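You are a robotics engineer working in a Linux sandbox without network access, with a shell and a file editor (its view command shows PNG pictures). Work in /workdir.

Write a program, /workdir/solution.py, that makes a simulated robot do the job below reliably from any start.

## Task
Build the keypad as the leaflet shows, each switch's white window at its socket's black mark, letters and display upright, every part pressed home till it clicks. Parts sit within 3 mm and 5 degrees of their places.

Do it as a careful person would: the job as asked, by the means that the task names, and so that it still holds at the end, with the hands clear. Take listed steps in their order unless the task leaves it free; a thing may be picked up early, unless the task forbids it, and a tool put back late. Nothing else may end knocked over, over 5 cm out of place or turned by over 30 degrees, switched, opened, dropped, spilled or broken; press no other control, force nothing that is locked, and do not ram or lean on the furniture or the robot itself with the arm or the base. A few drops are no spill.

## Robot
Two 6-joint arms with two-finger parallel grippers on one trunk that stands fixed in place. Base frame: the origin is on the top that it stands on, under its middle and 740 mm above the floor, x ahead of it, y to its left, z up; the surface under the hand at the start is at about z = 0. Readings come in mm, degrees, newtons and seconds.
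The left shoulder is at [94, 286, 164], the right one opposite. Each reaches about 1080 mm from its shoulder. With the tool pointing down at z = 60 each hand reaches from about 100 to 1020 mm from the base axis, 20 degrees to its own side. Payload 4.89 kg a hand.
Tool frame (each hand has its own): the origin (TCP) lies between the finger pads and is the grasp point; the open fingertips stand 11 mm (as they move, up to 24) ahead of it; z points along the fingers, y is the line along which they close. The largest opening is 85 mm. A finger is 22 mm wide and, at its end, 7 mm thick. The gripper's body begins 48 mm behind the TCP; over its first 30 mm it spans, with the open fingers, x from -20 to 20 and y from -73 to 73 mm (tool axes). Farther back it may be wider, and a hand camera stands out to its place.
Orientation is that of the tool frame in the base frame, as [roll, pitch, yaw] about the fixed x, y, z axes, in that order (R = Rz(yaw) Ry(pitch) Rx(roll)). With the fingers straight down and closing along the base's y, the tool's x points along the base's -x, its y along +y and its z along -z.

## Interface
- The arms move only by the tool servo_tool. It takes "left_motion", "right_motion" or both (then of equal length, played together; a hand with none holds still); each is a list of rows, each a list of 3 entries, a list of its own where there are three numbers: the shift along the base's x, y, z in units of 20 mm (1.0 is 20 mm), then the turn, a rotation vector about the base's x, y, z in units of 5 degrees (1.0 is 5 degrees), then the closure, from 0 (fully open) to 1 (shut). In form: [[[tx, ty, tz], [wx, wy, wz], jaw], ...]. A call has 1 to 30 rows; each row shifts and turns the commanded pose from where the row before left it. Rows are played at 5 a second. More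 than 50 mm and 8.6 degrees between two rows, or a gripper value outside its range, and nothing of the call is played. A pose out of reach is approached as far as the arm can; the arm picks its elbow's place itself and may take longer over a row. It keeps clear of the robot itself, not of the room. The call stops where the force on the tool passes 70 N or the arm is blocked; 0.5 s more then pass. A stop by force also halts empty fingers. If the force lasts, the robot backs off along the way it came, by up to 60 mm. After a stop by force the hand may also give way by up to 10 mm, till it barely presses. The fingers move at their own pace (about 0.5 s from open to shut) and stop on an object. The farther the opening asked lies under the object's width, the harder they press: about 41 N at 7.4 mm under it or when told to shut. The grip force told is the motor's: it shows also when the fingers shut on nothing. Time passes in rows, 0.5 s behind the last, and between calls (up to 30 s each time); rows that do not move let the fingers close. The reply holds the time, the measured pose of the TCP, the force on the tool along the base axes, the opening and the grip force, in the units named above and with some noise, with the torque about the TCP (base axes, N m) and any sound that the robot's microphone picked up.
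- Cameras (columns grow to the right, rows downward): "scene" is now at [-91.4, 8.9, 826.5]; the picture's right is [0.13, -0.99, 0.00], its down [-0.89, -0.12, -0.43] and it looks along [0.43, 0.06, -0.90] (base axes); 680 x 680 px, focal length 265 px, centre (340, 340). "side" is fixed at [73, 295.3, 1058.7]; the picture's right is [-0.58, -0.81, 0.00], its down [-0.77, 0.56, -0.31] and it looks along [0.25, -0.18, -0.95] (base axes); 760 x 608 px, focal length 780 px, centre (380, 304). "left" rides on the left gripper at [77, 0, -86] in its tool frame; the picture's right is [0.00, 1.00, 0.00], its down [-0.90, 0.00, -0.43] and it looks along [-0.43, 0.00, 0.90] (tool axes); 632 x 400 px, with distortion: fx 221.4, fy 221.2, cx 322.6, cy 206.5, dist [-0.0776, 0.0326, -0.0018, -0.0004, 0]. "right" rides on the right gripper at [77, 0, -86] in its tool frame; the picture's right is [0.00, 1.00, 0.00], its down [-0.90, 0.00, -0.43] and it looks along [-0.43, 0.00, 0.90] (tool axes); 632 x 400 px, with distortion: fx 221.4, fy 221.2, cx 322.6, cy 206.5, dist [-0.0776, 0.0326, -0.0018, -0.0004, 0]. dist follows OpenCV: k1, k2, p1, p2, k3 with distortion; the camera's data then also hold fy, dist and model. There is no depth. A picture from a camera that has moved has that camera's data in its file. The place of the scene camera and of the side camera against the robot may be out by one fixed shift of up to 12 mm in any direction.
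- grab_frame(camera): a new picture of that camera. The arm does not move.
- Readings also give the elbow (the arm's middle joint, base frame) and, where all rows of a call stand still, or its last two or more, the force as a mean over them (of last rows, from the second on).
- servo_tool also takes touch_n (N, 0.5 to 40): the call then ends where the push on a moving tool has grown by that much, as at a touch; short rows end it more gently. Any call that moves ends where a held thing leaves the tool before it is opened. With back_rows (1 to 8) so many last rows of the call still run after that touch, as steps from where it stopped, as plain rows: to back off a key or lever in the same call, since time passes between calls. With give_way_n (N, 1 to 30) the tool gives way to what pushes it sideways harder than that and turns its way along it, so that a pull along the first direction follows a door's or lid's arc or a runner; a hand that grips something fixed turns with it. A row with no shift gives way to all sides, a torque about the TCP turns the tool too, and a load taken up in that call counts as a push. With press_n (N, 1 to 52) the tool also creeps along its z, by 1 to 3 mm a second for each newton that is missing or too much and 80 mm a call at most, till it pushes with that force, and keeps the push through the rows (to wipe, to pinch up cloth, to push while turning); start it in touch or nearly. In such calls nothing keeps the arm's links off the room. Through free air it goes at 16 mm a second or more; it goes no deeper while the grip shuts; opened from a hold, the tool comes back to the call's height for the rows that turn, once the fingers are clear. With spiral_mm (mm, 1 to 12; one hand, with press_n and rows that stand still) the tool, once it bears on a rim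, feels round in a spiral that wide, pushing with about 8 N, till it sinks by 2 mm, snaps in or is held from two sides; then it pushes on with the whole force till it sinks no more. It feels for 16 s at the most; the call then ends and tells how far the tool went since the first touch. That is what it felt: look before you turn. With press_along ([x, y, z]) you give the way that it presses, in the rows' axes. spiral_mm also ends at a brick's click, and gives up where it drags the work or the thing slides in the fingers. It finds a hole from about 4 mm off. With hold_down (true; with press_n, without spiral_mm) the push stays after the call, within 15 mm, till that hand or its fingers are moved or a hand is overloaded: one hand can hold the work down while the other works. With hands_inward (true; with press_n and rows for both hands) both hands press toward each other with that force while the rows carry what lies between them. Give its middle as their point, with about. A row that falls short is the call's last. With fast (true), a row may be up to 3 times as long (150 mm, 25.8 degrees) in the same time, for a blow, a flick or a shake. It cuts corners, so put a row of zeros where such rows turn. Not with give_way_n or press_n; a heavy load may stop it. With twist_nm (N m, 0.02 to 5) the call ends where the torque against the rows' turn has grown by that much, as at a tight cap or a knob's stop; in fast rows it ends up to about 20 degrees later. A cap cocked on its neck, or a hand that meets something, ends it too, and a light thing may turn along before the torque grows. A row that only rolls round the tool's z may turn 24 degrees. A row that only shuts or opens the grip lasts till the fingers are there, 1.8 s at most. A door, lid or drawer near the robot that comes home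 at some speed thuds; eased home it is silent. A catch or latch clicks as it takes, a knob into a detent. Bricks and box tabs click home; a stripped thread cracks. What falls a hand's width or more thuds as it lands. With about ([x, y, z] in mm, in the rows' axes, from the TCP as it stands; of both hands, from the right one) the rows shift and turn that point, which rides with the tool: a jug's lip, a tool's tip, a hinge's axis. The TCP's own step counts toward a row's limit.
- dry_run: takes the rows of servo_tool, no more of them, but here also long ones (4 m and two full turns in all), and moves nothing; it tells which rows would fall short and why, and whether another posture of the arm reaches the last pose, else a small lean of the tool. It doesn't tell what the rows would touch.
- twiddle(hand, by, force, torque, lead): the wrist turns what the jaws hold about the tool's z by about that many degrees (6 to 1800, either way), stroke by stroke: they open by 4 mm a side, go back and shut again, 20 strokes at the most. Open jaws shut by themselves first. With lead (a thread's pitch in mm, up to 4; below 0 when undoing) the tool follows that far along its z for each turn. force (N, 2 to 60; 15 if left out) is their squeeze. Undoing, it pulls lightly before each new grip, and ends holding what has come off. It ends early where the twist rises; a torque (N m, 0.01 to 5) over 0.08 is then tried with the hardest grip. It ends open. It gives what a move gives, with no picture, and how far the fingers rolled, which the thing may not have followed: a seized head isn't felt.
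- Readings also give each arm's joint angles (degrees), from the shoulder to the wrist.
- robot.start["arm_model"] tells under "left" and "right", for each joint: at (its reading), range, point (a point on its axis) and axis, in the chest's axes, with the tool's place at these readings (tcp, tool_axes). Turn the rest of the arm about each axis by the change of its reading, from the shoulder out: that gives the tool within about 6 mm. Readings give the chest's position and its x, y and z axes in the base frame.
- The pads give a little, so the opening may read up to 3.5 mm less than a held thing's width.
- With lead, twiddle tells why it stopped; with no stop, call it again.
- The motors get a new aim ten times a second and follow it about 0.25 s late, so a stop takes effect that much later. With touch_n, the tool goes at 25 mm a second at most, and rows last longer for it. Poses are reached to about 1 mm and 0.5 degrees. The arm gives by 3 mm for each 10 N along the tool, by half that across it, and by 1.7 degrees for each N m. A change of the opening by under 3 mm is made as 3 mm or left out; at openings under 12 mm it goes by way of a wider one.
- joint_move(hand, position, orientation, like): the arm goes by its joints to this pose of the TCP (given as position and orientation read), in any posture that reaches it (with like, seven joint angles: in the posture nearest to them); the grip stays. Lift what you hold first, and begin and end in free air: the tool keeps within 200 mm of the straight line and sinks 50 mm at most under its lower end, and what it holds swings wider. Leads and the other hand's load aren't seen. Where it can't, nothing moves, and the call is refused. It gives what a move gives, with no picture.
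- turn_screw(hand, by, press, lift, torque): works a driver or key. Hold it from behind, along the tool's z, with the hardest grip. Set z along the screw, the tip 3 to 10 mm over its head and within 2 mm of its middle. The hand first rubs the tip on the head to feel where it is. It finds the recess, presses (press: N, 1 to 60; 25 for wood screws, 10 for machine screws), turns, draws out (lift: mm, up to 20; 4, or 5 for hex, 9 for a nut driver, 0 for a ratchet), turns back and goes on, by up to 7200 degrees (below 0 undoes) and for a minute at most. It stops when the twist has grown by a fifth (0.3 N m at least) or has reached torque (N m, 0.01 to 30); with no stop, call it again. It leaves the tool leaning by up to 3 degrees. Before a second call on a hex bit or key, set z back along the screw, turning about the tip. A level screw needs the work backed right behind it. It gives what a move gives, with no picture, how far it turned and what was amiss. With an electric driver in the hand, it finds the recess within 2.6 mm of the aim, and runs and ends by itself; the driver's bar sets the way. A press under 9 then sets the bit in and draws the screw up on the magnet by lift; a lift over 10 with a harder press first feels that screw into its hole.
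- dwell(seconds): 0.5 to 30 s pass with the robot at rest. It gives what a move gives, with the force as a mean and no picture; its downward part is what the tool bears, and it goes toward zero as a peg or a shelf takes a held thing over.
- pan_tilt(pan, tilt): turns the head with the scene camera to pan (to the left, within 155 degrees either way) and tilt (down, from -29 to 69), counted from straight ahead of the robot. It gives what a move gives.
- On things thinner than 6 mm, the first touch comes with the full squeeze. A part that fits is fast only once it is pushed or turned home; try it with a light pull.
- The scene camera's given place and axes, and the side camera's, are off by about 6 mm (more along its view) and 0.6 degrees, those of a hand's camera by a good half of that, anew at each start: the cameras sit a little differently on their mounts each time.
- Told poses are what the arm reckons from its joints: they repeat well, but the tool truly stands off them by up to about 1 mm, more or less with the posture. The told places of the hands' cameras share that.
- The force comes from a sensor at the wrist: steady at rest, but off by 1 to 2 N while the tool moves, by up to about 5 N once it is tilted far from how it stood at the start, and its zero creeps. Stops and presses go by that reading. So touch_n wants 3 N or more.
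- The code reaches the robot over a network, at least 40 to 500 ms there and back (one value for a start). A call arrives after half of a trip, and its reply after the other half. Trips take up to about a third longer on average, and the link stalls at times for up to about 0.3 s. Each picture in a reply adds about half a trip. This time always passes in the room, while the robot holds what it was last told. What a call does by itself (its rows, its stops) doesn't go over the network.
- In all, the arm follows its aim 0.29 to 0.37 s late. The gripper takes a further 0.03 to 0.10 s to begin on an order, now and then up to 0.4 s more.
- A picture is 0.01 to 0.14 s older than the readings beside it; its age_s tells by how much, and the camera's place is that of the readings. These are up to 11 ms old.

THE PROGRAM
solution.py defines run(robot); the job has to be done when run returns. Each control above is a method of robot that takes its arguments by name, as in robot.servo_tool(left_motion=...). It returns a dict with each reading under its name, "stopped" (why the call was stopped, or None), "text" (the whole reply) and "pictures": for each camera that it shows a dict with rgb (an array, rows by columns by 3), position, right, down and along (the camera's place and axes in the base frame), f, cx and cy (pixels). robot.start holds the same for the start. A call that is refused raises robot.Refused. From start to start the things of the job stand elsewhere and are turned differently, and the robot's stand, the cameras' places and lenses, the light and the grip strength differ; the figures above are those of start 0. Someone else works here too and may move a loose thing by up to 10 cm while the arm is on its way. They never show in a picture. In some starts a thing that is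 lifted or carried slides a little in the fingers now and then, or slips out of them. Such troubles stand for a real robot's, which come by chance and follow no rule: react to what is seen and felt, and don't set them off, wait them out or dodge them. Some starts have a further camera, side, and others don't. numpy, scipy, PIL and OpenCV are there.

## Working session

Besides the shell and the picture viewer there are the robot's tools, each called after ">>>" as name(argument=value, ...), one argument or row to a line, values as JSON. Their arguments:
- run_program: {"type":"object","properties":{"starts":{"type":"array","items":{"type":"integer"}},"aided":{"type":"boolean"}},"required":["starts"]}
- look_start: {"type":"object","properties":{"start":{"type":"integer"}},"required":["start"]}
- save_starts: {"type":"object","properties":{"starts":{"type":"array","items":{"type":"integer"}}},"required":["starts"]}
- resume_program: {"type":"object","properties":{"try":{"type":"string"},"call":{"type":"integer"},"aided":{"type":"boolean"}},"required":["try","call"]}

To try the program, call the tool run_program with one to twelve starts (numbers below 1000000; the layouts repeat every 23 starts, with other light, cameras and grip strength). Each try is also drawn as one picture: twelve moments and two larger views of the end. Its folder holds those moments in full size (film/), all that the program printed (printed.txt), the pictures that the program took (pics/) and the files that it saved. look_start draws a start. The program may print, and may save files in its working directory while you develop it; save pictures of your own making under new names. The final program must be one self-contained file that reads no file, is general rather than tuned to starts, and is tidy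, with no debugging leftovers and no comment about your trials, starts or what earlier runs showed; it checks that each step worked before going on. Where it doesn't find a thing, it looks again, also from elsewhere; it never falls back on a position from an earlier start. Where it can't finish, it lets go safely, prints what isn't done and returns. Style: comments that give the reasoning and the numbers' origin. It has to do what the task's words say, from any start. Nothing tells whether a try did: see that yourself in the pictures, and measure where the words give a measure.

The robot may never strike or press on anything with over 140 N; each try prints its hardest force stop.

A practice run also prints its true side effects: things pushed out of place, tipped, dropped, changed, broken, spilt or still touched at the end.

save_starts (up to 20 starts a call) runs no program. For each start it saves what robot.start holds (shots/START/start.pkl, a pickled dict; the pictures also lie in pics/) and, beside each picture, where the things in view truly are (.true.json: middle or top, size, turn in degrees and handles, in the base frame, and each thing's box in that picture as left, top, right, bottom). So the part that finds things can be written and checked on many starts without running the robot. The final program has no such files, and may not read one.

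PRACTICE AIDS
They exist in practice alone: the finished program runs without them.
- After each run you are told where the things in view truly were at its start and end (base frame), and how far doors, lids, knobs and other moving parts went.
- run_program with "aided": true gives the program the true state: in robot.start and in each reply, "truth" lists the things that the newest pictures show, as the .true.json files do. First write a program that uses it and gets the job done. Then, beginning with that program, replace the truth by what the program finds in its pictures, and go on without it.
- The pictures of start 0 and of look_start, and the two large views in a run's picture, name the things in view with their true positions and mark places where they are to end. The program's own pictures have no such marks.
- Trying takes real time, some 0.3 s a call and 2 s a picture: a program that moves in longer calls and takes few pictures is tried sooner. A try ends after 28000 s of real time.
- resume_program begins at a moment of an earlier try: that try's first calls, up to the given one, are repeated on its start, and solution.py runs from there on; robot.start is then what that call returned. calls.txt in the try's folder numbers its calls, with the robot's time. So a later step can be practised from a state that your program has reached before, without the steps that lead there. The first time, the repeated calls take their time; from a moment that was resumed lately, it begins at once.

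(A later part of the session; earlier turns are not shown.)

```bash
cd /workdir; cat src/40_bench.py src/50_hands.py src/60_parts.py
```

```text
# ------------------------------------------------- the bench, the leaflet and the case
# The case's frame lies on its plate, x along the row of keys and y toward the display, which is
# also the side of the sockets' black marks. All sizes were measured in hand-camera pictures.

PLATE_Z = 22.3
SOCKETS = [(side * 24 + 19.05 * k, -19.0) for side, first in ((-1, -3), (1, 0)) for k in range(first, first + 4)]
DISPLAY_AT, SHAFTS = (0.0, 24.0), [(-99.0, 20.0), (99.0, 20.0)]
FRAME_HALF, FRAME_HEIGHT, SHAFT_HEIGHT = (23.3, 13.0), 3.0, 13.0        # the display's frame; the knobs' shafts

# The leaflet's frame lies in the middle of its foot, x toward the wall. Its sheet leans back.
SHEET_WIDTH, SHEET_HEIGHT, STAND_DEPTH = 424.0, 314.0, 195.0
SHEET = pose(turn=(0, -61, 0)) @ pose((SHEET_HEIGHT / 2, 0, 0))
SHEET_EDGES = apply(SHEET, rectangle_edges((0, 0, 0), (SHEET_HEIGHT / 2, SHEET_WIDTH / 2), 14, True))


def tint(rgb):
    """Colour without brightness: the logarithms of red and of blue over green."""
    levels = np.log(np.asarray(rgb, np.float32) + 6)
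    return levels[..., [0, 2]] - levels[..., 1:2]


def find_bench(view):
    """The bench top's least and greatest x and y: as far as its colour goes on."""
    xs, ys = np.arange(-400, 1100, 5.0), np.arange(-1100, 1100, 5.0)
    colours = tint(view.sample(cv2.blur(view.rgb, (3, 3)), grid(xs, ys, 0)))
    inner_x, inner_y = (xs > 100) & (xs < 400), np.abs(ys) < 550
    wood = norm(colours - np.median(colours[inner_y][:, inner_x], axis=(0, 1)), axis=-1) < 0.15
    xs, ys = xs[wood[inner_y].mean(0) > 0.25], ys[wood[:, inner_x].mean(1) > 0.25]
    return np.array([[xs[0], ys[0]], [xs[-1], ys[-1]]])


def match_leaflet(views, middle, reach, yaws, cell):
    """The pose near middle at which the sheet's outline has paper inside it and something darker outside.

    Gives it with the mean contrast (a logarithm, 0.3 at most).
    """
    spots, inward = SHEET_EDGES[::2, 0], 10 * (SHEET_EDGES[::2, 2] - SHEET_EDGES[::2, 0])
    steps = np.arange(-reach, reach + 1, cell)
    places = grid(middle[0] + steps, middle[1] + steps, 0).reshape(-1, 1, 3)
    images = [np.log(cv2.GaussianBlur(view.pale(), (0, 0), 1) + 6) for view in views]
    best = (None, -np.inf)
    for yaw in yaws:
        contrasts = []
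        for view, image in zip(views, images):
            seen = view.sees(apply(level(*middle[:2], 0, yaw), spots), border=15) | (view.hand is None)
            inside, outside = (view.sample(image, places + apply(level(0, 0, 0, yaw), (spots + side * inward)[seen]))
                               for side in (cell, -cell)) if seen.any() else np.zeros((2, len(places), 0))
            contrasts.append(np.clip(inside - outside, -0.3, 0.3))
        scores = np.hstack(contrasts).sum(1) / max(np.hstack(contrasts).shape[1], 20)
        if scores.max() > best[1]:
            best = (level(*places[scores.argmax(), 0], yaw), scores.max())
    return best


def match_case(view, middle, reach, yaws, cell, boxes=()):
    """The case's pose within reach of middle, from its pattern seen from above, and the match (0 to 1)."""
    spots = grid(np.arange(-136, 137, cell), np.arange(-56, 57, cell), 0)[..., :2]
    pattern = np.full(spots.shape[:2], 0.55, np.float32)
    patches = [((0, 0), (125, 46), 0.2), ((0, 0), (121, 42), 1), (DISPLAY_AT, (23, 13), 0.15)]
    for at, half, shade in patches + [(socket, (7.1, 7.1), 0.15) for socket in SOCKETS]:
        pattern[np.all(np.abs(spots - at) <= half, -1)] = shade
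    count = int((reach + 140) / cell)
    steps = cell * np.arange(-count, count + 1)
    plane = grid(middle[0] + steps, middle[1] + steps, PLATE_Z)
    top = view.sample(view.pale(), plane)
    seen = view.sees(plane.reshape(-1, 3), boxes).reshape(top.shape)
    if not seen.any():
        return None, 0.0
    usual = float(np.median(top[seen]))
    top[~seen] = usual
    top += np.random.default_rng(0).normal(0, 0.03 * usual, top.shape).astype(np.float32)   # blank areas match nothing
    top, pattern = (cv2.GaussianBlur(image, (0, 0), 1) for image in (top, pattern))
    best = (None, 0.0)
    for yaw in yaws:
        turned = cv2.warpAffine(top, cv2.getRotationMatrix2D((count, count), float(yaw), 1), top.shape,
                                borderValue=usual)
        _, score, _, corner = cv2.minMaxLoc(cv2.matchTemplate(turned, pattern, cv2.TM_CCOEFF_NORMED))
        if score > best[1]:
            x, y = steps[list(corner)] - spots[0, 0]
            best = (level(*middle[:2], PLATE_Z, yaw) @ pose((x, y, 0)), score)
    return best


class Room:
    """What is known to stand on the bench."""

    def __init__(self):
        self.bench = self.leaflet = self.case = None
        self.doubt = 45.0       # how far off the leaflet may be; at first only the head's camera has seen it
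        self.spots = []         # loose parts and trays
        self.fitted = []        # the steps that are done

    def tall_boxes(self):
        """Things that stand in the way of arms and of eyes."""
        if self.leaflet is None:
            return list(MAST)
        gap, half_width = 8 + self.doubt, SHEET_WIDTH / 2
        return MAST + [Box(self.leaflet @ SHEET @ pose((0, 0, -10)), (SHEET_HEIGHT / 2 + 3, half_width, 12), gap=gap),
                       Box(self.leaflet @ pose((STAND_DEPTH - 65, 0, 60)), (65, half_width, 60), gap=gap),
                       Box(pose((self.bench[1, 0] + 200, 0, 0)), (200, 2000, 2000), gap=30)]      # the wall

    def fittings(self):
        """What stands on the case's plate."""
        sizes = {DISPLAY_AT: (*np.subtract(FRAME_HALF, 0.3), FRAME_HEIGHT - 0.1),
                 **dict.fromkeys(SHAFTS, (3, 3, SHAFT_HEIGHT))}
        return ([Box(self.case @ pose((*at, 0)), half, gap=1.5) for at, half in sizes.items()]
                + [self.fitted_box(step) for step in self.fitted])

    def home(self, step):
        return self.case @ pose((*step.at, SEATS[step.shape.kind].home))

    def fitted_box(self, step):
        return Box(self.home(step) @ pose(step.shape.middle), step.shape.half, gap=1.5)

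    def case_box(self):
        return Box(self.case @ pose((0, 0, -PLATE_Z / 2)), (125, 46, PLATE_Z / 2), gap=1.5)

    def boxes(self, but=None):
        on_case = [] if self.case is None else [self.case_box(), *self.fittings()]
        return self.tall_boxes() + on_case + [spot.box() for spot in self.spots if spot is not but]

    def case_edges(self, eye=None):
        """Edges of the white plate, of its empty sockets and, for a given eye, round the display's frame."""
        edges = [rectangle_edges((0, 0, 0), (121, 42), 6, True)]
        edges += [rectangle_edges((*at, 0), (7.1, 7.1), 3.5, False) for at in SOCKETS[len(self.fitted):]]
        if eye is not None:
            foot = rectangle_edges((*DISPLAY_AT, 0), FRAME_HALF, 3.5, False)
            faces_away = ((apply(inv(self.case), eye) - foot[:, 0]) * (foot[:, 2] - foot[:, 0])).sum(1) < 0
            edges.append(foot + FRAME_HEIGHT * faces_away[:, None, None] * UP)
        return np.concatenate(edges)

    def shows(self, view, points, border=8):
        """Which points on the bench a picture shows well enough to find a part there."""
        shown = np.all((points[:, :2] > self.bench[0] - 15) & (points[:, :2] < self.bench[1]), 1)
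        shown &= norm(points - view.eye, axis=1) < min(600, 2.4 * view.eye[2])
        shown[shown] = view.sees(points[shown], self.tall_boxes(), border)
        return shown


# ---------------------------------------------------------------------- the hands

PARKED = np.array([-145.0, 380, 330, 0, 90, 0])     # swung back, its shoulder clear of the work
AJAR = 30.0                                         # the opening of an empty hand on its way
TRAVEL_FLOOR = 30.0                                 # over any loose part, known or not
TRAVEL_SPARE = 12.0                                 # a moving arm strays from its line


class Hands:
    """Moves one arm at a time, the other being parked, and takes the pictures.

    Every move starts from the measured pose, so errors of the commanded one never add up.
    """

    def __init__(self, robot, room):
        self.robot, self.room, self.reply = robot, room, robot.start
        self.asked = dict.fromkeys(HANDS, AJAR)
        self.mount = dict.fromkeys(HANDS, np.eye(4))
        self.bias = dict.fromkeys(HANDS, np.zeros(3))
        self.gaps = dict.fromkeys(HANDS, np.diag([0.3, 0.3, 0.3, 0.05, 0])[:4])     # see tool_of
        self.load = dict.fromkeys(HANDS)        # a held part's middle, in the tool frame
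        self.snapped = False                    # whether a snap has been heard
        self.active = None
        self.random = np.random.default_rng(0)

    def tool(self, hand):
        turn = Rotation.from_euler("xyz", self.reply[hand + "_orientation"], degrees=True)
        return pose(self.reply[hand + "_position"] + self.bias[hand], turn.as_rotvec(degrees=True))

    def posture(self, hand):
        return posture_of(hand, self.tool(hand))

    def width(self, hand):
        return min(self.reply[hand + "_grip_width"], WIDEST)

    def force(self, hand):
        return np.array(self.reply[hand + "_ft_force"], float)

    def rows(self, hand, path):
        steps = [change(a, b) for a, b in zip([self.tool(hand), *path], path)]
        return [[(shift / 20).tolist(), (turn / 5).tolist(), 1 - self.asked[hand] / WIDEST] for shift, turn in steps]

    def call(self, control, **arguments):
        """Uses one of the robot's controls, and listens for a part that snaps home."""
        try:
            reply = getattr(self.robot, control)(**arguments)
        except self.robot.Refused as refusal:
            raise Setback(f"{control} was refused: {refusal}") from refusal
        self.snapped |= any(line.startswith("heard") and "snap" in line for line in reply["text"].splitlines())
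        return reply

    def send(self, hand, rows, **options):
        """Plays rows as they are; False if they were stopped or fell short."""
        self.reply = self.call("servo_tool", **{hand + "_motion": rows}, **options)
        lines = self.reply["text"].splitlines()  # dev
        if self.reply["stopped"] and "as much as was asked" not in self.reply["stopped"] or "out of reach" in self.reply["text"]: say("    stop:", self.reply["stopped"], [l[:200] for l in lines if "out of reach" in l])  # dev
        return not self.reply["stopped"] and "out of reach" not in self.reply["text"]

    def play(self, hand, path, still=1, **options):
        """Goes through the poses, a row each, or more where they lie too far apart for one."""
        path = [tool for a, b in zip([self.tool(hand), *path], path) for tool in line(a, b, 48, 8.4)]
        rows = self.rows(hand, path + path[-1:] * still)
        return all(self.send(hand, rows[first:first + 30], **options) for first in range(0, len(rows), 30))

    def slide(self, hand, goal, step=15.0, still=1, **options):
        """Goes to a pose in a straight line."""
        return self.play(hand, line(self.tool(hand), goal, step, 6), still, **options)

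    def shift(self, hand, by, step=15.0, still=1, **options):
        return self.slide(hand, moved(self.tool(hand), by), step, still, **options)

    def grip(self, hand, opening):
        self.asked[hand] = float(opening)
        self.play(hand, [self.tool(hand)], still=2)

    def settle(self, hand, goal, within=0.25):
        """Comes down to a near pose exactly. The joints ignore steps under 1 mm, so corrections go by way of a bob."""
        self.slide(hand, goal)
        for _ in range(3):
            shift, turn = change(self.tool(hand), goal)
            if norm(shift[:2]) < within and abs(shift[2]) < 3 * within and norm(turn) < 0.4:
                break
            self.play(hand, [moved(goal, height * UP) for height in (6, 6, 3, 1, 0)])

    # -- ways through free air

    def room_at(self, hand, postures, opening=None, floor=TRAVEL_FLOOR, boxes=None, loaded=True):
        """clearance() among the things in the room; the other arm counts as parked once work has begun."""
        other = OTHER[hand]
        standing = arm_boxes(other, PARKED if self.active else self.posture(other), self.width(other))
        boxes = self.room.boxes() if boxes is None else boxes
        opening = self.width(hand) if opening is None else opening
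        return clearance(hand, postures, opening, boxes + standing, floor, self.load[hand] if loaded else None)

    def route(self, hand, end, spare):
        """Postures from here to end with straight, clear ways between them, or None."""
        start = self.posture(hand)
        at_ends = self.room_at(hand, [start, end])

        def is_clear(a, b):
            way = np.linspace(a, b, int(norm((b - a) * POSTURE_MM) / 20) + 2)
            from_ends = norm((way[:, None] - [start, end]) * POSTURE_MM, axis=-1)
            needed = np.minimum(spare, (at_ends - 1.5 + 0.1 * from_ends).min(1))    # tight ends are eased away from
            return all(np.all(self.room_at(hand, way[k::4]) >= needed[k::4]) for k in (2, 0, 1, 3) if k < len(way))

        def raised(posture, height):
            return np.r_[posture[:2], max(height, posture[2]), posture[3:]]

        def detours():
            yield []
            for height in (90, 130, 200, 290, 380):
                yield [raised(start, height), raised(end, height)]
            for spread in np.linspace(0.1, 1, 250):
                ahead, height = self.random.uniform((200, 70), (650, 380))
                ways = [p + spread * self.random.uniform(size=6) * ([p[0], ahead, height, 0, 90, p[5]] - p)
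                        + spread * self.random.normal(size=6) * [12, 0, 0, 0, 0, 25] for p in (start, end)]
                yield ways[:1] + [np.r_[(start[0] + end[0]) / 2, ahead, height, 0, 90, (start[5] + end[5]) / 2]] * (
                    self.random.uniform() < 0.5) + ways[1:]

        if at_ends[1] < -1:
            return None
        for vias in detours():
            postures = [start, *vias, end]
            if all(is_clear(a, b) for a, b in zip(postures, postures[1:])):
                for k in range(len(vias), 0, -1):
                    if is_clear(postures[k - 1], postures[k + 1]):
                        del postures[k]
                return postures
        return None

    def legs(self, hand, postures):
        """The poses of each straight way, a row apart: 45 mm and 8 degrees, less when low."""
        legs = []
        for a, b in zip(postures, postures[1:]):
            tools = Skeleton(hand, np.linspace(a, b, 9)).tools
            stride = 45 if min(a[2], b[2]) > 110 else 30
            rows = max(max(norm(shift) / stride, norm(turn) / 8) for shift, turn in map(change, tools, tools[1:]))
            legs.append(list(Skeleton(hand, np.linspace(a, b, int(8 * rows) + 2)[1:]).tools))
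        return legs

    def plan(self, hand, goal, beyond=()):
        """Legs to goal that the robot agrees to, with the poses beyond it, or None."""
        for spare in (TRAVEL_SPARE, 2.5 * TRAVEL_SPARE):
            postures = self.route(hand, posture_of(hand, goal), spare)
            if postures is None:
                say("    no route", hand, self.posture(hand).round(), posture_of(hand, goal).round(), self.room_at(hand, [self.posture(hand), posture_of(hand, goal)]))  # dev
                break
            legs = self.legs(hand, postures)
            skip = sum(map(len, legs)) // (28 - len(legs) - len(beyond)) + 1
            path = [tool for leg in legs for tool in leg[::-skip][::-1]] + list(beyond)
            answer = self.call("dry_run", **{hand + "_motion": self.rows(hand, path)})
            if "fall short" not in answer["text"]:
                return legs
            say("    dry run:", len(path), answer["text"][:200], posture_of(hand, goal).round(), self.room_at(hand, [posture_of(hand, goal)]))  # dev
        return None

    def follow(self, hand, legs):
        for leg in legs:
            self.play(hand, leg, still=int(leg is legs[-1]))
            if self.reply["stopped"] or norm(change(self.tool(hand), leg[-1])[0]) > 8:
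                raise Setback(f"the {hand} arm did not get there ({self.reply['stopped'] or 'out of reach'})")

    def go(self, hand, goal):
        legs = self.plan(hand, goal)
        if legs is None:
            raise Setback(f"the {hand} arm has no clear way")
        self.follow(hand, legs)

    def park(self, hand):
        if norm((self.posture(hand) - PARKED) * POSTURE_MM) > 50:
            self.go(hand, Skeleton(hand, PARKED).tools[0])

    def use(self, hand):
        if self.active:
            self.park(self.active if self.active != hand else OTHER[hand])
        self.active = hand

    # -- looking

    def picture(self, camera):
        picture = self.call("grab_frame", camera=camera)["pictures"][camera]
        arms = [box for hand in HANDS for box in arm_boxes(hand, self.posture(hand), self.width(hand))]
        if camera not in HANDS:
            return View(picture, blockers=arms)
        lens = apply(self.tool(camera), LENS)
        if self.load[camera] is not None:
            arms.append(Box(self.tool(camera) @ pose(self.load[camera]), (8, 0, 0), 15))
        view = View(picture, self.mount[camera], [box for box in arms if box.distance(lens) > 8], camera)
        view.tool = self.tool_of(view)
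        return view

    def tool_of(self, view):
        """The tool's pose that goes with a hand camera's.

        The tool's readings differ from it by a steady fraction of a millimetre, and the camera may be
        set forward along its axis. Both are fitted to all pictures so far; the first rows of gaps
        say that both are likely small.
        """
        hand, along, tool = view.hand, view.told[:3, 2], view.told @ inv(CAMERA)
        gaps = np.vstack([self.gaps[hand], np.c_[np.eye(3), along, tool[:3, 3] - self.reply[hand + "_position"]]])
        fit = np.linalg.lstsq(gaps[:, :4], gaps[:, 4], rcond=None)[0]
        self.gaps[hand], self.bias[hand] = gaps, fit[:3]
        return moved(tool, -fit[3] * along)

    def viewpoints(self, hand, point, distance, lean, avoid, off_axis):
        """Free tool poses from which the hand's camera sees a point, each with its room, the best first.

        lean is the wanted turn of the tool about its y; at 25 the camera looks straight down.
        The point lies off_axis degrees from the tool's z toward the fingers, which begin at 35.
        Directions of view near those in avoid are put last.
        """
        sight = apply(pose(turn=(0, -off_axis, 0)), UP)
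        tools, costs = [], []
        for farther, leaning, yaw in itertools.product((1, 1.15, 1.4, 1.8), (0, 20, -20, 40, 60), range(0, 360, 20)):
            tool = level(*point, yaw) @ pose(turn=(0, lean + leaning, 0)) @ FINGERS_DOWN
            tools.append(tool @ pose(-LENS - farther * distance * sight))
            alike = max([tool[:3, :3] @ sight @ (point - eye) / norm(point - eye) for eye in avoid], default=-1)
            apart = np.degrees(np.arccos(np.clip(alike, -1, 1)))
            costs.append(1000 * (farther - 1) + 8 * abs(leaning) + 15 * max(0, 40 - apart))
        postures = np.array([posture_of(hand, tool) for tool in tools])
        room = self.room_at(hand, postures)
        costs += 0.2 * norm((postures - self.posture(hand)) * POSTURE_MM, axis=1) - 8 * np.minimum(room, 15)
        costs += 8 * np.maximum(postures[:, 0] - 100, 0)        # swung that far, the arm is boxed in by the mast
        around = point + 12 * np.array([[1, 0, 0], [-1, 0, 0], [0, 1, 0], [0, -1, 0]])
        lenses = np.array([apply(tool, LENS) for tool in tools])
        for box in self.room.boxes():       # neighbours may hide its foot; what lies under the point does not
            if box.distance(point) < 80 and not box.hides(point + 50 * UP, point[None] - 20 * UP)[0]:
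                costs += 60 * sum(box.hides(foot, lenses) for foot in around - 5 * UP)
        for k in np.argsort(costs):
            if room[k] > 2:
                boxes = self.room.tall_boxes() + arm_boxes(hand, postures[k], 0)[:4]
                if not any(box.hides(lenses[k], around).any() for box in boxes):
                    yield tools[k], room[k]

    def look(self, point, distance, lean, off_axis, avoid=(), hands=None):
        """A picture of a point, taken by the first of the hands that gets a view of it, or None."""
        point = np.array(point, float)
        for hand in hands or self.nearest_first(point):
            refused = []        # after a refusal only roomier poses are worth asking about
            for tool, room in self.viewpoints(hand, point, distance, lean, avoid, off_axis):
                if len(refused) < 6 and room > min(max(refused, default=0), 10 * len(refused)) + 2:
                    self.use(hand)
                    if legs := self.plan(hand, tool):
                        self.follow(hand, legs)
                        return self.picture(hand)
                    refused.append(room + 3)
        return None

    def nearest_first(self, point):
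        """The arm on the point's side comes first; near the middle, the one at work."""
        lead = {"left": 120, "right": -120, None: 0}[self.active]
        return HANDS if point[1] + lead > 0 else HANDS[::-1]


# --------------------------------------------------------------- what the parts look like
# A part's frame lies under the middle of its foot; y points to a switch's window and to the top of
# any lettering, so a part in its place has the case's axes. Sizes come from close-up pictures.

BODY, LIGHT, DARK, CYAN = range(4)          # paints

# Outlines of the bold sans-serif capitals, 141 units high; a bar sets a hole apart.
LETTERS = {
    "A": "113,0 101,36 47,36 35,0 5,0 56,141 91,141 142,0|74,119 54,58 94,58",
    "D": "139,72 131,33 107,9 71,0 14,0 14,141 65,141 97,137 120,123 134,101"
         "|110,72 107,92 98,106 83,115 64,118 43,118 43,23 68,23 85,26 98,36 107,52",
    "F": "43,118 43,74 115,74 115,52 43,52 43,0 14,0 14,141 118,141 118,118",
    "H": "104.6,0 104.6,60.4 43.2,60.4 43.2,0 13.7,0 13.7,140.9 43.2,140.9 43.2,84.8 104.6,84.8 104.6,140.9 "
         "134.1,140.9 134.1,0",
    "J": "52,-2 33,0 19,8 9,20 3,38 32,42 39,26 53,21 66,27 70,44 70,118 42,118 42,141 100,141 100,45 97,25 87,10 72,1",
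    "K": "111,0 61,65 43,51 43,0 14,0 14,141 43,141 43,77 107,141 141,141 81,81 146,0",
    "L": "14,0 14,141 43,141 43,23 119,23 119,0",
    "S": "129,41 125,22 113,9 94,1 68,-2 44,0 26,8 13,20 6,37 34,41 39,32 46,25 69,20 92,25 100,39 96,49 86,55 "
         "62,62 40,68 28,73 20,80 14,90 12,104 16,120 27,133 44,140 69,143 92,141 108,135 119,124 125,108 96,104 "
         "87,118 68,122 48,118 41,105 44,96 52,90 75,84 104,76 118,68 126,56"}


def block(x0, x1, y0, y1, z):
    return np.array([[x0, y0, z], [x1, y0, z], [x1, y1, z], [x0, y1, z]], float)


def square(width, z):
    return block(-width / 2, width / 2, -width / 2, width / 2, z)


def circle(diameter, z, count=16):
    angles = np.linspace(0, 2 * np.pi, count, endpoint=False)
    return np.c_[diameter / 2 * np.cos(angles), diameter / 2 * np.sin(angles), np.full(count, z)]


def lettering(letter, z):
    """A letter 7.5 mm high, centred on the cap."""
    loops = [np.array([spot.split(",") for spot in loop.split()], float) for loop in LETTERS[letter].split("|")]
    middle = (loops[0].min(0) + loops[0].max(0)) / 2
    return [np.c_[(loop - middle) * 7.5 / 141, np.full(len(loop), z)] for loop in loops]


class Shape:
    """A part as a stack of convex solids with flat faces, and the tilts at which it can lie still."""

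    def __init__(self, kind, solids, marks, tilts, round_=False, letter=None):
        """solids: (lower outline, upper outline, paint). marks: (outlines, paint, the solid that bears it)."""
        self.kind, self.tilts, self.round, self.letter = kind, tilts, round_, letter
        faces = []
        for number, (low, high, paint) in enumerate(solids):
            sides = [np.array([low[k - 1], low[k], high[k], high[k - 1]]) for k in range(len(low))]
            faces += [([face], paint, number) for face in sides + [low[::-1], high]]
        faces += marks
        self.paints, self.solid = (np.array([face[k] for face in faces]) for k in (1, 2))
        self.levels = np.array([[low[0, 2], high[0, 2]] for low, high, _ in solids])
        self.corners = np.concatenate([loop for face in faces for loop in face[0]])
        ends = iter(np.cumsum([0] + [len(loop) for face in faces for loop in face[0]]))
        self.loops = [[slice(start := next(ends), start + len(loop)) for loop in face[0]] for face in faces]
        self.anchors = np.array([face[0][0][0] for face in faces])
        areas = np.array([np.cross(face[0][0], np.roll(face[0][0], -1, 0)).sum(0) for face in faces])
        self.normals = areas * np.where(np.arange(len(faces)) < len(faces) - len(marks), 1,
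                                        np.sign((areas * self.anchors).sum(1)))[:, None]
        self.middle = np.array([0, 0, self.corners[:, 2].max() / 2])
        self.half = np.abs(self.corners - self.middle).max(0)
        self.radius = norm(self.corners - self.middle, axis=1).max()

    def faces_seen(self, eye):
        """The faces turned to an eye (part frame), the farthest solid's first."""
        front = np.flatnonzero(((eye - self.anchors) * self.normals).sum(1) > 0)
        away = np.maximum(self.levels[:, 0] - eye[2], eye[2] - self.levels[:, 1])
        return front[np.argsort(-away[self.solid[front]], kind="stable")]

    def lowest(self, frame):
        return apply(frame, self.corners)[:, 2].min()

    def at_rest(self, middle, yaw, tilt, spin):
        return level(*middle, yaw) @ pose(turn=(0, tilt, 0)) @ level(0, 0, 0, spin) @ pose(-self.middle)


# A switch stands on its thin pin, and falls over easily onto one of its flanks.
SWITCH = Shape("switch",
               [(circle(4, 0, 6), circle(4, 3.4, 6), BODY), (square(13.7, 3.4), square(13.7, 8), BODY),
                (square(15.6, 8), square(15.6, 9), BODY), (square(14.6, 9), square(14, 12.6), BODY),
                (square(14, 12.6), square(12.4, 14.6), BODY), (square(3, 14.6), square(3, 18.1), LIGHT)],
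               [([block(-4, 4, 3.6, 6, 14.6)], LIGHT, 4),
                ([np.array([[-4, 7.25, 9.9], [4, 7.25, 9.9], [4, 7.05, 12.6], [-4, 7.05, 12.6]])], LIGHT, 3),
                ([block(-2.1, 2.1, -0.65, 0.65, 18.2)], LIGHT, 5), ([block(-0.65, 0.65, -2.1, 2.1, 18.2)], LIGHT, 5)],
               (0, 32, 77, 101, 144))
DISPLAY = Shape("display", [(block(-20, 20, -10, 10, 0), block(-20, 20, -10, 10, 12), BODY)],
                [([block(-16.2, 16.2, -7, -4.5, 12)], CYAN, 0), ([block(-15.3, 15.3, -1.3, 4.9, 12)], LIGHT, 0)],
                (0, 90, 180))
KNOB = Shape("knob", [(circle(21.8, 0), circle(21.8, 15), BODY), (circle(21.8, 15), circle(19.8, 16), BODY)],
             [([circle(6.5, 0)[::-1] - [0, 0, 0.01]], DARK, 0)], (0, 90, 180), round_=True)


def cap(letter, paint):
    return Shape("cap", [(square(18, 0), square(16.4, 8), BODY), (square(16.4, 8), square(13.4, 12), BODY)],
                 [(lettering(letter, 12.1), paint, 1), ([square(5, -0.01)], DARK, 0)], (0, 100, 180), letter=letter)


CAPS = {"blue": cap("A", LIGHT), "white": cap("S", DARK), "pink": cap("D", LIGHT), "yellow": cap("F", DARK),
        "green": cap("H", LIGHT), "red": cap("J", LIGHT), "orange": cap("K", DARK), "purple": cap("L", LIGHT)}
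HUES = {"red": 3, "orange": 22, "yellow": 42, "green": 122, "teal": 178, "blue": 222, "purple": 268, "pink": 335}
CYAN_HUE = 200


def shapes_of(colour):
    """The kit's shapes in a colour. The knobs' gold is too near yellow and orange to tell by hue."""
    shapes = [SWITCH] * (colour in HUES) + [KNOB] * (colour in ("yellow", "orange")) + [DISPLAY] * (colour == "black")
    return shapes + ([CAPS[colour]] if colour in CAPS else [])


# How each kind goes in, as felt with the wrist. home: its foot's height over the plate when it has
# clicked. rest: how far over home it stands in its place unpressed. rim: the same if it misses.
# grip: how far up the part the fingertips stay, clear of the plate and the frame. aside: their
# shift toward the case's +x, which keeps the 22 mm wide fingers off the neighbour fitted before.
Seat = namedtuple("Seat", "home rest rim grip aside")
# The pads end 2 mm short of the fingertips. With those under 7.3 mm up a switch, the pads' ends jam
# on its flange; over 10 mm up, they are on its chamfer and squeeze it out.
SEATS = {"switch": Seat(-8.0, 1.2, 4.8, 8.7, 1.5), "cap": Seat(6.3, 1.2, 3.7, 3.0, 2.8),
         "display": Seat(0.0, 1.0, 2.7, 5.0, 0.0), "knob": Seat(2.7, 1.2, 10.3, 5.0, 0.0)}

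# The leaflet's steps in their order; keys are counted from the left, the display being on top.
Step = namedtuple("Step", "name colour shape at")
STEPS = ([Step(f"the {colour} switch", colour, SWITCH, at) for colour, at in
          zip(("red", "yellow", "green", "blue", "purple", "orange", "teal", "pink"), SOCKETS)]
         + [Step("the display", "black", DISPLAY, DISPLAY_AT)]
         + [Step(f"the {colour} cap", colour, shape, at) for (colour, shape), at in zip(CAPS.items(), SOCKETS)]
         + [Step(f"the {side} knob", "yellow", KNOB, at) for side, at in zip(HANDS, SHAFTS)])
```

```bash
cd /workdir; cat src/65_find.py
```

```text
# ------------------------------------------------------------------- finding the parts

WOOD_TINT = np.array([0.165, -0.23])        # of the bench, against the white plate
TRAY_HALF = np.array([78.5, 22.5, 7.0])


class Blob:
    """A patch of a picture that stands out from the wood."""

    def __init__(self, view, room, colour, pixels, is_cut):
        self.colour, self.is_cut = colour, is_cut
        self.hull = hull_of(pixels)
        self.place = view.on_plane(middle_of(self.hull), 9)[0]      # a part's middle is some 9 mm up
        if room.case_box().hides(view.eye, self.place[None])[0]:
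            self.place = view.on_plane(middle_of(self.hull), PLATE_Z + 9)[0]
        elif room.case_box().hides(view.eye, self.place[None] - 8 * UP)[0]:
            self.is_cut = True
        self.range = norm(self.place - view.eye)
        # Its size across the line of sight, in mm; half a pixel all round belongs to it too.
        rays = view.rays(np.concatenate([self.hull + step for step in itertools.product((-0.5, 0.5), repeat=2)]))
        outline = Box.rod(view.eye, self.place, 0).local(view.eye + rays * self.range)[:, :2].astype(np.float32)
        self.narrow, self.long = sorted(cv2.minAreaRect(outline)[1])
        self.fill = len(pixels) / (cv2.contourArea(self.hull) + cv2.arcLength(self.hull, True) / 2 + 1)
        self.frame = None       # a tray's pose


def middle_of(outline):
    moments = cv2.moments(hull_of(outline))
    return np.array([moments["m10"], moments["m01"]]) / moments["m00"] if moments["m00"] else outline.mean(0)


def hue_of(rgb, white):
    balanced = np.float32(rgb / np.exp([white[0], 0, white[1]]))
    return cv2.cvtColor(balanced.reshape(-1, 1, 3), cv2.COLOR_RGB2HSV)[:, 0, 0].reshape(balanced.shape[:-1])


def colour_masks(view, white):
    """Which pixels are coloured, grey and dark, and their hues. white is the camera's tint of the white plate."""
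    smooth = cv2.GaussianBlur(view.rgb.astype(np.float32), (0, 0), 0.6)
    # Glare greys the wood and shadows darken it, so grey and dark are judged against the 100 mm around.
    small = cv2.resize(view.rgb, None, fx=0.25, fy=0.25, interpolation=cv2.INTER_AREA)
    span = 2 * int(np.clip(50 * view.focal[0] / view.eye[2] / 4, 2, 20)) + 1
    around = cv2.resize(cv2.medianBlur(small, span), view.rgb.shape[1::-1])
    tints = tint(smooth) - white
    woodiness, usual = (t @ WOOD_TINT / (WOOD_TINT @ WOOD_TINT) for t in (tints, tint(around) - white))
    is_coloured = norm(tints - np.clip(woodiness, 0, 1.6)[..., None] * WOOD_TINT, axis=-1) > 0.24
    is_grey = ~is_coloured & (woodiness < 0.48 * np.clip(usual, 0.6, 1.1))
    is_dark = ~is_coloured & (smooth[..., 0] < 0.42 * around[..., 0])
    return is_coloured, is_grey, is_dark, hue_of(smooth, white)


def hull_of(pixels):
    return cv2.convexHull(np.float32(pixels))[:, 0]


def silhouette(view, points):
    """The pixels that a convex thing with these corners covers."""
    outline = np.round(hull_of(view.project(points))).astype(np.int32)
    return cv2.fillConvexPoly(np.zeros(view.rgb.shape[:2], np.uint8), outline, 1) > 0


def shows_colour(view, white, step, frame):
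    """Whether a picture has the colour of a step's part where that part would be.

    A coloured part fills 0.4 of its outline or more, what would show in its stead under 0.2. The
    white cap (0.75) has to outdo the plate round the yellow switch (0.5). The display is known by its cyan bar.
    """
    is_coloured, _, is_dark, hues = colour_masks(view, white)
    corners = apply(frame, block(-17, 17, -9, -2.5, 12) if step.shape is DISPLAY else step.shape.corners)
    inside = silhouette(view, corners[corners[:, 2] > PLATE_Z - 1])
    if step.colour == "white":
        fits, least = ~is_coloured & ~is_dark, 0.62
    else:
        fits, least = is_coloured & (np.abs(wrapped(hues - HUES.get(step.colour, CYAN_HUE))) < 18), 0.28
    shows_colour.share = fits[inside].mean() if inside.any() else 0  # dev
    return fits[inside].sum() > least * inside.sum()


def without_fitted(view, room, is_coloured, hues):
    """The coloured pixels less those of the keypad itself, so that a part dropped on it still shows."""
    own_hues = {**HUES, "black": CYAN_HUE, "white": HUES["yellow"]}     # the yellow switch shows under the white cap
    covers = [(room.fitted_box(step), own_hues[step.colour]) for step in room.fitted]
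    covers.append((room.fittings()[0], HUES["green"]))                  # the board in the display's frame
    loose, covered = is_coloured.copy(), np.zeros_like(is_coloured)
    for box, hue in covers:
        corners = apply(box.frame, (box.half + 2.5) * list(itertools.product((-1, 1), repeat=3)))
        if view.sees(corners, border=-20).any():
            cover = silhouette(view, corners)
            loose &= ~cover | (np.abs(wrapped(hues - hue)) > 32)
            covered |= cover
    # Where two colours meet, a fringe of a third is left.
    return loose & (~covered | (cv2.morphologyEx(loose.astype(np.uint8), cv2.MORPH_OPEN, np.ones((5, 5))) > 0))


def find_blobs(view, white, room):
    """The blobs on the bench and on the case that have the size of a part or of a foam tray."""
    rows, columns = view.rgb.shape[:2]
    ground = view.on_plane(grid(np.arange(1, columns + 2, 3.0), np.arange(1, rows + 2, 3.0), 0)[..., :2], 2)
    near = room.shows(view, ground, border=-3)
    beside_case = near.copy()
    for box in (room.case_box(), *room.fittings()):
        beside_case[beside_case] = ~Box(box.frame, box.half + 2).hides(view.eye, ground[beside_case])
    near, beside_case = (np.kron(m.reshape(-1, (columns + 3) // 3), np.ones((3, 3), bool))[:rows, :columns]
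                         for m in (near, beside_case))
    is_coloured, is_grey, is_dark, hues = colour_masks(view, white)
    is_bluish = is_coloured & (np.abs(hues - 220) < 55)
    blobs = []
    # The black display comes with its grey and bluish glints and its cyan bar.
    for colour, mask, usable, least, most in (("black", is_grey | is_dark | is_bluish, beside_case, 26, 58),
                                              (None, without_fitted(view, room, is_coloured, hues), near, 11, 40),
                                              ("white", is_grey & ~is_dark, beside_case, 13, 36)):
        rim = cv2.erode(usable.astype(np.uint8), np.ones((3, 3)), borderValue=0) == 0
        _, labels, stats, _ = cv2.connectedComponentsWithStats((mask & usable).astype(np.uint8))
        for number in sorted(np.flatnonzero(stats[1:, 4] >= 14) + 1, key=lambda k: -stats[k, 4]):
            x, y, width, height, _ = stats[number]
            pixels = np.argwhere(labels[y:y + height, x:x + width] == number)[:, ::-1] + [x, y]
            inside = pixels[:, 1], pixels[:, 0]
            blob = Blob(view, room, colour, pixels, rim[inside].any())
            if colour is None:
                hue = hue_of(view.rgb[inside].mean(0), white)
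                blob.colour = min(HUES, key=lambda name: abs(wrapped(hue - HUES[name])))
            if colour == "black" and (is_dark[inside].mean() < 0.15 or is_bluish[inside].mean() > 0.45):
                continue
            if least < blob.long < most and blob.narrow > 9 and blob.fill > 0.4:
                # A glint on a part, or the fringe where it meets the wood, is no part of its own.
                if all(norm(blob.place - other.place) > max(14, other.long / 2) for other in blobs if other.frame is None):
                    blobs.append(blob)
            elif colour == "white" and not blob.is_cut:
                middle, sides, yaw = cv2.minAreaRect(view.on_plane(blob.hull, 12)[:, :2].astype(np.float32))
                if np.all(np.abs(sorted(sides, reverse=True) - 2 * TRAY_HALF[:2] - 4) < 13):
                    blob.colour, blob.place = "tray", np.r_[middle, TRAY_HALF[2]]
                    blob.frame = level(*blob.place, yaw + 90 * (sides[0] < sides[1]))
                    blobs.append(blob)
    return blobs


class Patch:
    """The piece of a picture round a part, to be compared with drawings of that part."""

    # For each paint, how much a face resists getting darker, paler and changed in hue: shade and
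    # glare do the first two, and nothing the third. Thin dark letters blur into their ground.
    STIFFNESS = np.array([(0.07, 0.2, 1), (0.15, 3, 3), (0.1, 0.2, 0.2), (0.1, 0.3, 1)])
    FINE = 4        # drawings are made this many times finer than the picture

    def __init__(self, view, outline, span=60, window=None):
        """outline: pixels that bound the part. span: the most pixels to work with.

        window: pixels that bound what the fingers leave to be seen.
        """
        self.view, self.middle = view, middle_of(outline)
        extent = np.ptp(outline, axis=0)
        self.scale = min(1.0, span / (1.3 * extent.max() + 8))
        self.size = np.ceil((1.3 * extent + 8) * self.scale).astype(int)
        self.corner = np.round((outline.min(0) + outline.max(0) - self.size / self.scale) / 2)
        warp = np.c_[np.eye(2) / self.scale, self.corner]
        smooth = cv2.GaussianBlur(view.rgb.astype(np.float32), (0, 0), 0.6 / self.scale)
        image = cv2.warpAffine(smooth, warp, tuple(self.size), flags=cv2.INTER_LINEAR | cv2.WARP_INVERSE_MAP,
                               borderMode=cv2.BORDER_REPLICATE)
        self.blur = np.hypot(0.6, 0.7 * self.scale)          # ours and the lens's
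        inside = self.mask(outline)
        shown = np.ones_like(inside) if window is None else self.mask(window)
        body = np.median(image[inside & shown > 0], axis=0)
        inside = cv2.dilate(inside, cv2.getStructuringElement(cv2.MORPH_ELLIPSE, (5, 5))) | 1 - shown
        behind = cv2.inpaint(np.round(image).astype(np.uint8), inside, 2, cv2.INPAINT_TELEA)
        behind = np.where(inside[..., None], behind, image)
        unit = np.percentile(image.max(2), 90)
        self.shown = np.flatnonzero(shown)
        self.image, self.behind = image[shown > 0] / unit, behind[shown > 0] / unit
        self.paints = np.array([body / unit, (1, 1, 1), (0.3, 0.3, 0.3), (0.35, 0.75, 0.9)])
        axes = [np.linalg.qr(np.c_[paint, (1, 1, 1.001), (1, -1, 0)])[0].T for paint in self.paints]
        self.stiffness = self.STIFFNESS[..., None] * axes
        self.contrast = ((self.image - self.behind) ** 2).sum()
        self.cell = np.kron(np.arange(self.size.prod()).reshape(self.size[::-1]), np.ones((self.FINE,) * 2, int)).ravel()

    def mask(self, outline):
        corners = np.round((outline - self.corner) * self.scale).astype(np.int32)
        return cv2.fillConvexPoly(np.zeros(self.size[::-1], np.uint8), corners, 1)

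    @classmethod
    def around(cls, view, shape, frame, margin, window=None):
        """The patch where a part is expected, give or take margin pixels."""
        pixels = view.project(apply(frame, shape.corners))
        grown = np.concatenate([pixels + step for step in circle(2 * margin, 0, 8)[:, :2]])
        return cls(view, hull_of(grown), window=window)

    def misfit(self, shape, frame):
        """Picture less drawing. Light and glints vary, so each face takes the colour that fits it best."""
        faces = shape.faces_seen(apply(inv(frame), self.view.eye))
        pixels = ((self.view.project(apply(frame, shape.corners)) - self.corner) * self.scale + 0.5) * self.FINE - 0.5
        pixels = np.round(16 * pixels).astype(np.int32)
        canvas = np.zeros(self.size[::-1] * self.FINE, np.uint8)
        for number, face in enumerate(faces, 1):
            cv2.fillPoly(canvas, [pixels[loop] for loop in shape.loops[face]], number, shift=4)
        count = len(faces) + 1
        cover = np.bincount(self.cell * count + canvas.ravel(), minlength=self.size.prod() * count)
        cover = cover.astype(np.float32).reshape(*self.size[::-1], count) / self.FINE ** 2
        cover = cv2.GaussianBlur(cover, (5, 5), self.blur).reshape(-1, count)[self.shown]
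        wanted, cover, paints = self.image - cover[:, :1] * self.behind, cover[:, 1:], shape.paints[faces]
        wanted -= cover @ self.paints[paints]
        springs = self.stiffness[paints] * np.sqrt(cover.sum(0) + 5)[:, None, None]
        system = np.kron(cover.T @ cover, np.eye(3)).reshape(count - 1, 3, count - 1, 3)
        system[np.arange(count - 1), :, np.arange(count - 1)] += springs.transpose(0, 2, 1) @ springs
        tints = np.linalg.solve(system.reshape(3 * count - 3, -1), (cover.T @ wanted).ravel()).reshape(-1, 3)
        self.drawing = self.image - wanted + cover @ tints  # dev
        strain = np.zeros((len(shape.paints), 3))
        strain[faces] = (springs @ tints[..., None])[..., 0]
        return np.r_[wanted - cover @ tints, strain].ravel()


def refine(shape, patches, frame, slack, axes=np.eye(4), rounds=6):
    """Improves a part's pose against the patches (Levenberg-Marquardt); gives it with its cost.

    slack: how far it may shift along and turn about the axes before that costs as much as noise.
    """
    middle, slack = apply(frame, shape.middle), np.array(slack, float)
    free = np.flatnonzero(slack)
    nudge = np.array([0.2, 0.2, 0.2, 1.5, 1.5, 1.5])

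    def placed(x):
        step = pose(axes[:3, :3] @ x[:3] + middle, axes[:3, :3] @ x[3:])
        return step @ pose(-middle) @ frame

    def misfit(x):      # 0.15: a pixel's noise, allowing for what neighbouring pixels share
        return np.concatenate([patch.misfit(shape, placed(x)) for patch in patches] + [0.15 * x[free] / slack[free]])

    x = np.zeros(6)
    errors = misfit(x)
    for _ in range(rounds):
        slopes = np.array([(misfit(x + nudge * np.eye(6)[k]) - misfit(x - nudge * np.eye(6)[k])) / 2 for k in free])
        step = np.zeros(6)
        step[free] = -np.linalg.solve(slopes @ slopes.T + 1e-4 * np.eye(len(free)), slopes @ errors) * nudge[free]
        tries = [(misfit(x + share * step), share) for share in (0.4, 1, 2.2)]
        better, share = min(tries, key=lambda t: t[0] @ t[0])
        gain = 1 - (better @ better) / (errors @ errors)
        if gain > 0:
            x, errors = x + share * step, better
        if gain < 0.003:
            break
    return placed(x), errors @ errors


def centred(shape, frame, patches):
    """The frame shifted so that the part's outline has its middle where the patches have theirs."""
    system, right = 1e-3 * np.eye(3), np.zeros(3)
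    for patch in patches:
        view = patch.view
        drawn, seen = view.rays([middle_of(view.project(apply(frame, shape.corners))), patch.middle])
        across = np.eye(3) - np.outer(seen, seen)
        system += across
        right += across @ (seen - drawn) * norm(apply(frame, shape.middle) - view.eye)
    return moved(frame, np.linalg.solve(system, right))


def track(views, shape, frame, slack, axes=np.eye(4), window=None):
    """A part's pose near where it is expected, and the share of what is there that it leaves unexplained."""
    for margin in (2.5, 0.5):
        patches = [Patch.around(view, shape, frame, margin, window) for view in views]
        frame, cost = refine(shape, patches, frame, slack, axes)
    track.debug = patches  # dev
    return frame, cost / sum(patch.contrast for patch in patches)


@cache
def inked(letter):
    """A cap's letter, blurred as by the lens, at 25 pixels to the mm."""
    canvas = np.zeros((400, 400), np.float32)
    cv2.fillPoly(canvas, [np.int32(16 * (25 * loop[:, :2] + 199.5)) for loop in lettering(letter, 0)], 1, shift=4)
    return cv2.GaussianBlur(canvas, (0, 0), 25 * 0.4)


def ink_at(letter, spots):
    return map_coordinates(inked(letter), [25 * spots[..., 1] + 199.5, 25 * spots[..., 0] + 199.5], order=1)


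def legibility(view, shape, frame):
    """How well a cap's top matches its letter standing as the frame says, give or take 1.5 mm; 1 at best."""
    wide, narrow = (grid(steps, steps, 12.1) for steps in (np.arange(-6, 6.1, 0.25), np.arange(-4.5, 4.6, 0.25)))
    photo = view.sample(view.rgb.mean(2, dtype=np.float32), apply(frame, wide))
    ink = 1 if LIGHT in shape.paints else -1
    return cv2.matchTemplate(photo, ink * ink_at(shape.letter, narrow), cv2.TM_CCOEFF_NORMED).max()


def uprightness(view, letter, frame):
    """About 1 if the letter on a cap stands as the frame says, and -1 if it stands on its head.

    H and S differ from themselves turned half round by a fraction of a pixel. What is left when the
    turned picture is taken from the picture shows just that, whatever the blur and the light.
    """
    steps = np.linspace(-5, 5, 41)
    spots = grid(steps * 0.85, steps, 12.1)
    brightness = view.rgb.mean(2)
    left, top = np.maximum(view.project(apply(frame, spots)).min((0, 1)).astype(int) - 8, 0)

    def photo(shift):
        pixels = view.project(apply(frame, spots + [*shift, 0])) - [left, top]
        return map_coordinates(brightness[top:top + 70, left:left + 70], pixels.T[::-1], order=3, mode="nearest")

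    def drawing(shift):
        return ink_at(letter, spots + [*shift, 0]).T

    def halves(sample):
        """What stays and what changes in a half turn about the best middle, light's slope apart."""
        def changing(x):
            image = sample(x[:2]) + (spots[..., :2] @ x[2:]).T
            return (image - image[::-1, ::-1]).ravel()
        fit = least_squares(changing, np.full(4, 0.01))
        image = sample(fit.x[:2])
        return (image + image[::-1, ::-1] - 2 * image.mean()).ravel(), fit.fun

    (even, odd), (drawn_even, drawn_odd) = halves(photo), halves(drawing)
    return (odd @ drawn_odd / (drawn_odd @ drawn_odd)) / (even @ drawn_even / (drawn_even @ drawn_even))


def recognise(sightings, colour, place):
    """What a thing is and how it lies, from (view, its outline there) in two pictures or more.

    Gives the shape, its frame, the share left unexplained, and by what share the next best answer
    fits worse.
    """
    rough, exact = ([Patch(view, outline, span) for view, outline in sightings] for span in (26, 60))
    trials = []
    for shape in shapes_of(colour):
        place = apply(centred(shape, shape.at_rest(place, 0, 0, 0), rough), shape.middle)
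        for tilt in shape.tilts:
            tipped = tilt % 180 > 0
            spins = (0, 90, 180, 270) if tipped and not shape.round else (0,)
            yaws = range(0, 360, 18) if tipped or not shape.round else (0,)
            frames = [centred(shape, shape.at_rest(place, yaw, tilt, spin), rough) for yaw in yaws for spin in spins]
            costs = [sum((patch.misfit(shape, frame) ** 2).sum() for patch in rough) for frame in frames]
            trials += [(shape, frames[k]) for k in np.argsort(costs)[:3]]
    slack = (9, 9, 9, 2, 2, 90)
    trials = [(shape, *refine(shape, rough, frame, (9, 9, 9, 0, 0, 90), rounds=3)) for shape, frame in trials]
    trials = [(shape, *refine(shape, exact, frame, slack, rounds=3))
              for shape, frame, _ in sorted(trials, key=lambda t: t[2])[:5]]
    shape, frame, cost = min(trials, key=lambda t: t[2])
    leads = [c / cost - 1 for s, f, c in trials if s is not shape or f[:3, 2] @ frame[:3, 2] < 0.95]
    recognise.debug = exact, [(t[0].kind, round(tilt_of(t[1])), round(t[2] / cost, 2)) for t in trials]  # dev

    views, is_even = [view for view, _ in sightings], shape.letter in ("H", "S")
    exact = [Patch.around(view, shape, frame, 0.5) for view in views]
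    spins = (0,) if shape.round else (0, 180) if shape is DISPLAY else (0, 90) if is_even else (0, 90, 180, 270)
    frames = [frame @ level(0, 0, 0, spin) for spin in spins]
    stands = tilt_of(frame) < 45        # of a part that has to be stood up first, the spin does not matter yet
    if stands and shape.letter:         # a letter is read by itself, so that the cap's surroundings cannot sway it
        scores = [np.mean([legibility(view, shape, turned) for view in views]) for turned in frames]
        frames = [frames[np.argmax(scores)]]
        leads.append(4 * np.diff(sorted(scores))[-1])       # D and K match themselves turned by 0.1 less
    turns = sorted((refine(shape, exact, turned, slack) for turned in frames), key=lambda t: t[1])
    frame, cost = turns[0]
    leads += [c / cost - 1 for _, c in turns[1:] if stands]
    if stands and is_even:
        upright = np.mean([np.clip(uprightness(view, shape.letter, frame), -1, 1) for view in views])
        frame = frame @ level(0, 0, 0, 180 * (upright < 0))
        leads.append(abs(upright))
    return shape, frame, cost / sum(patch.contrast for patch in exact), min(leads, default=1.0)
```

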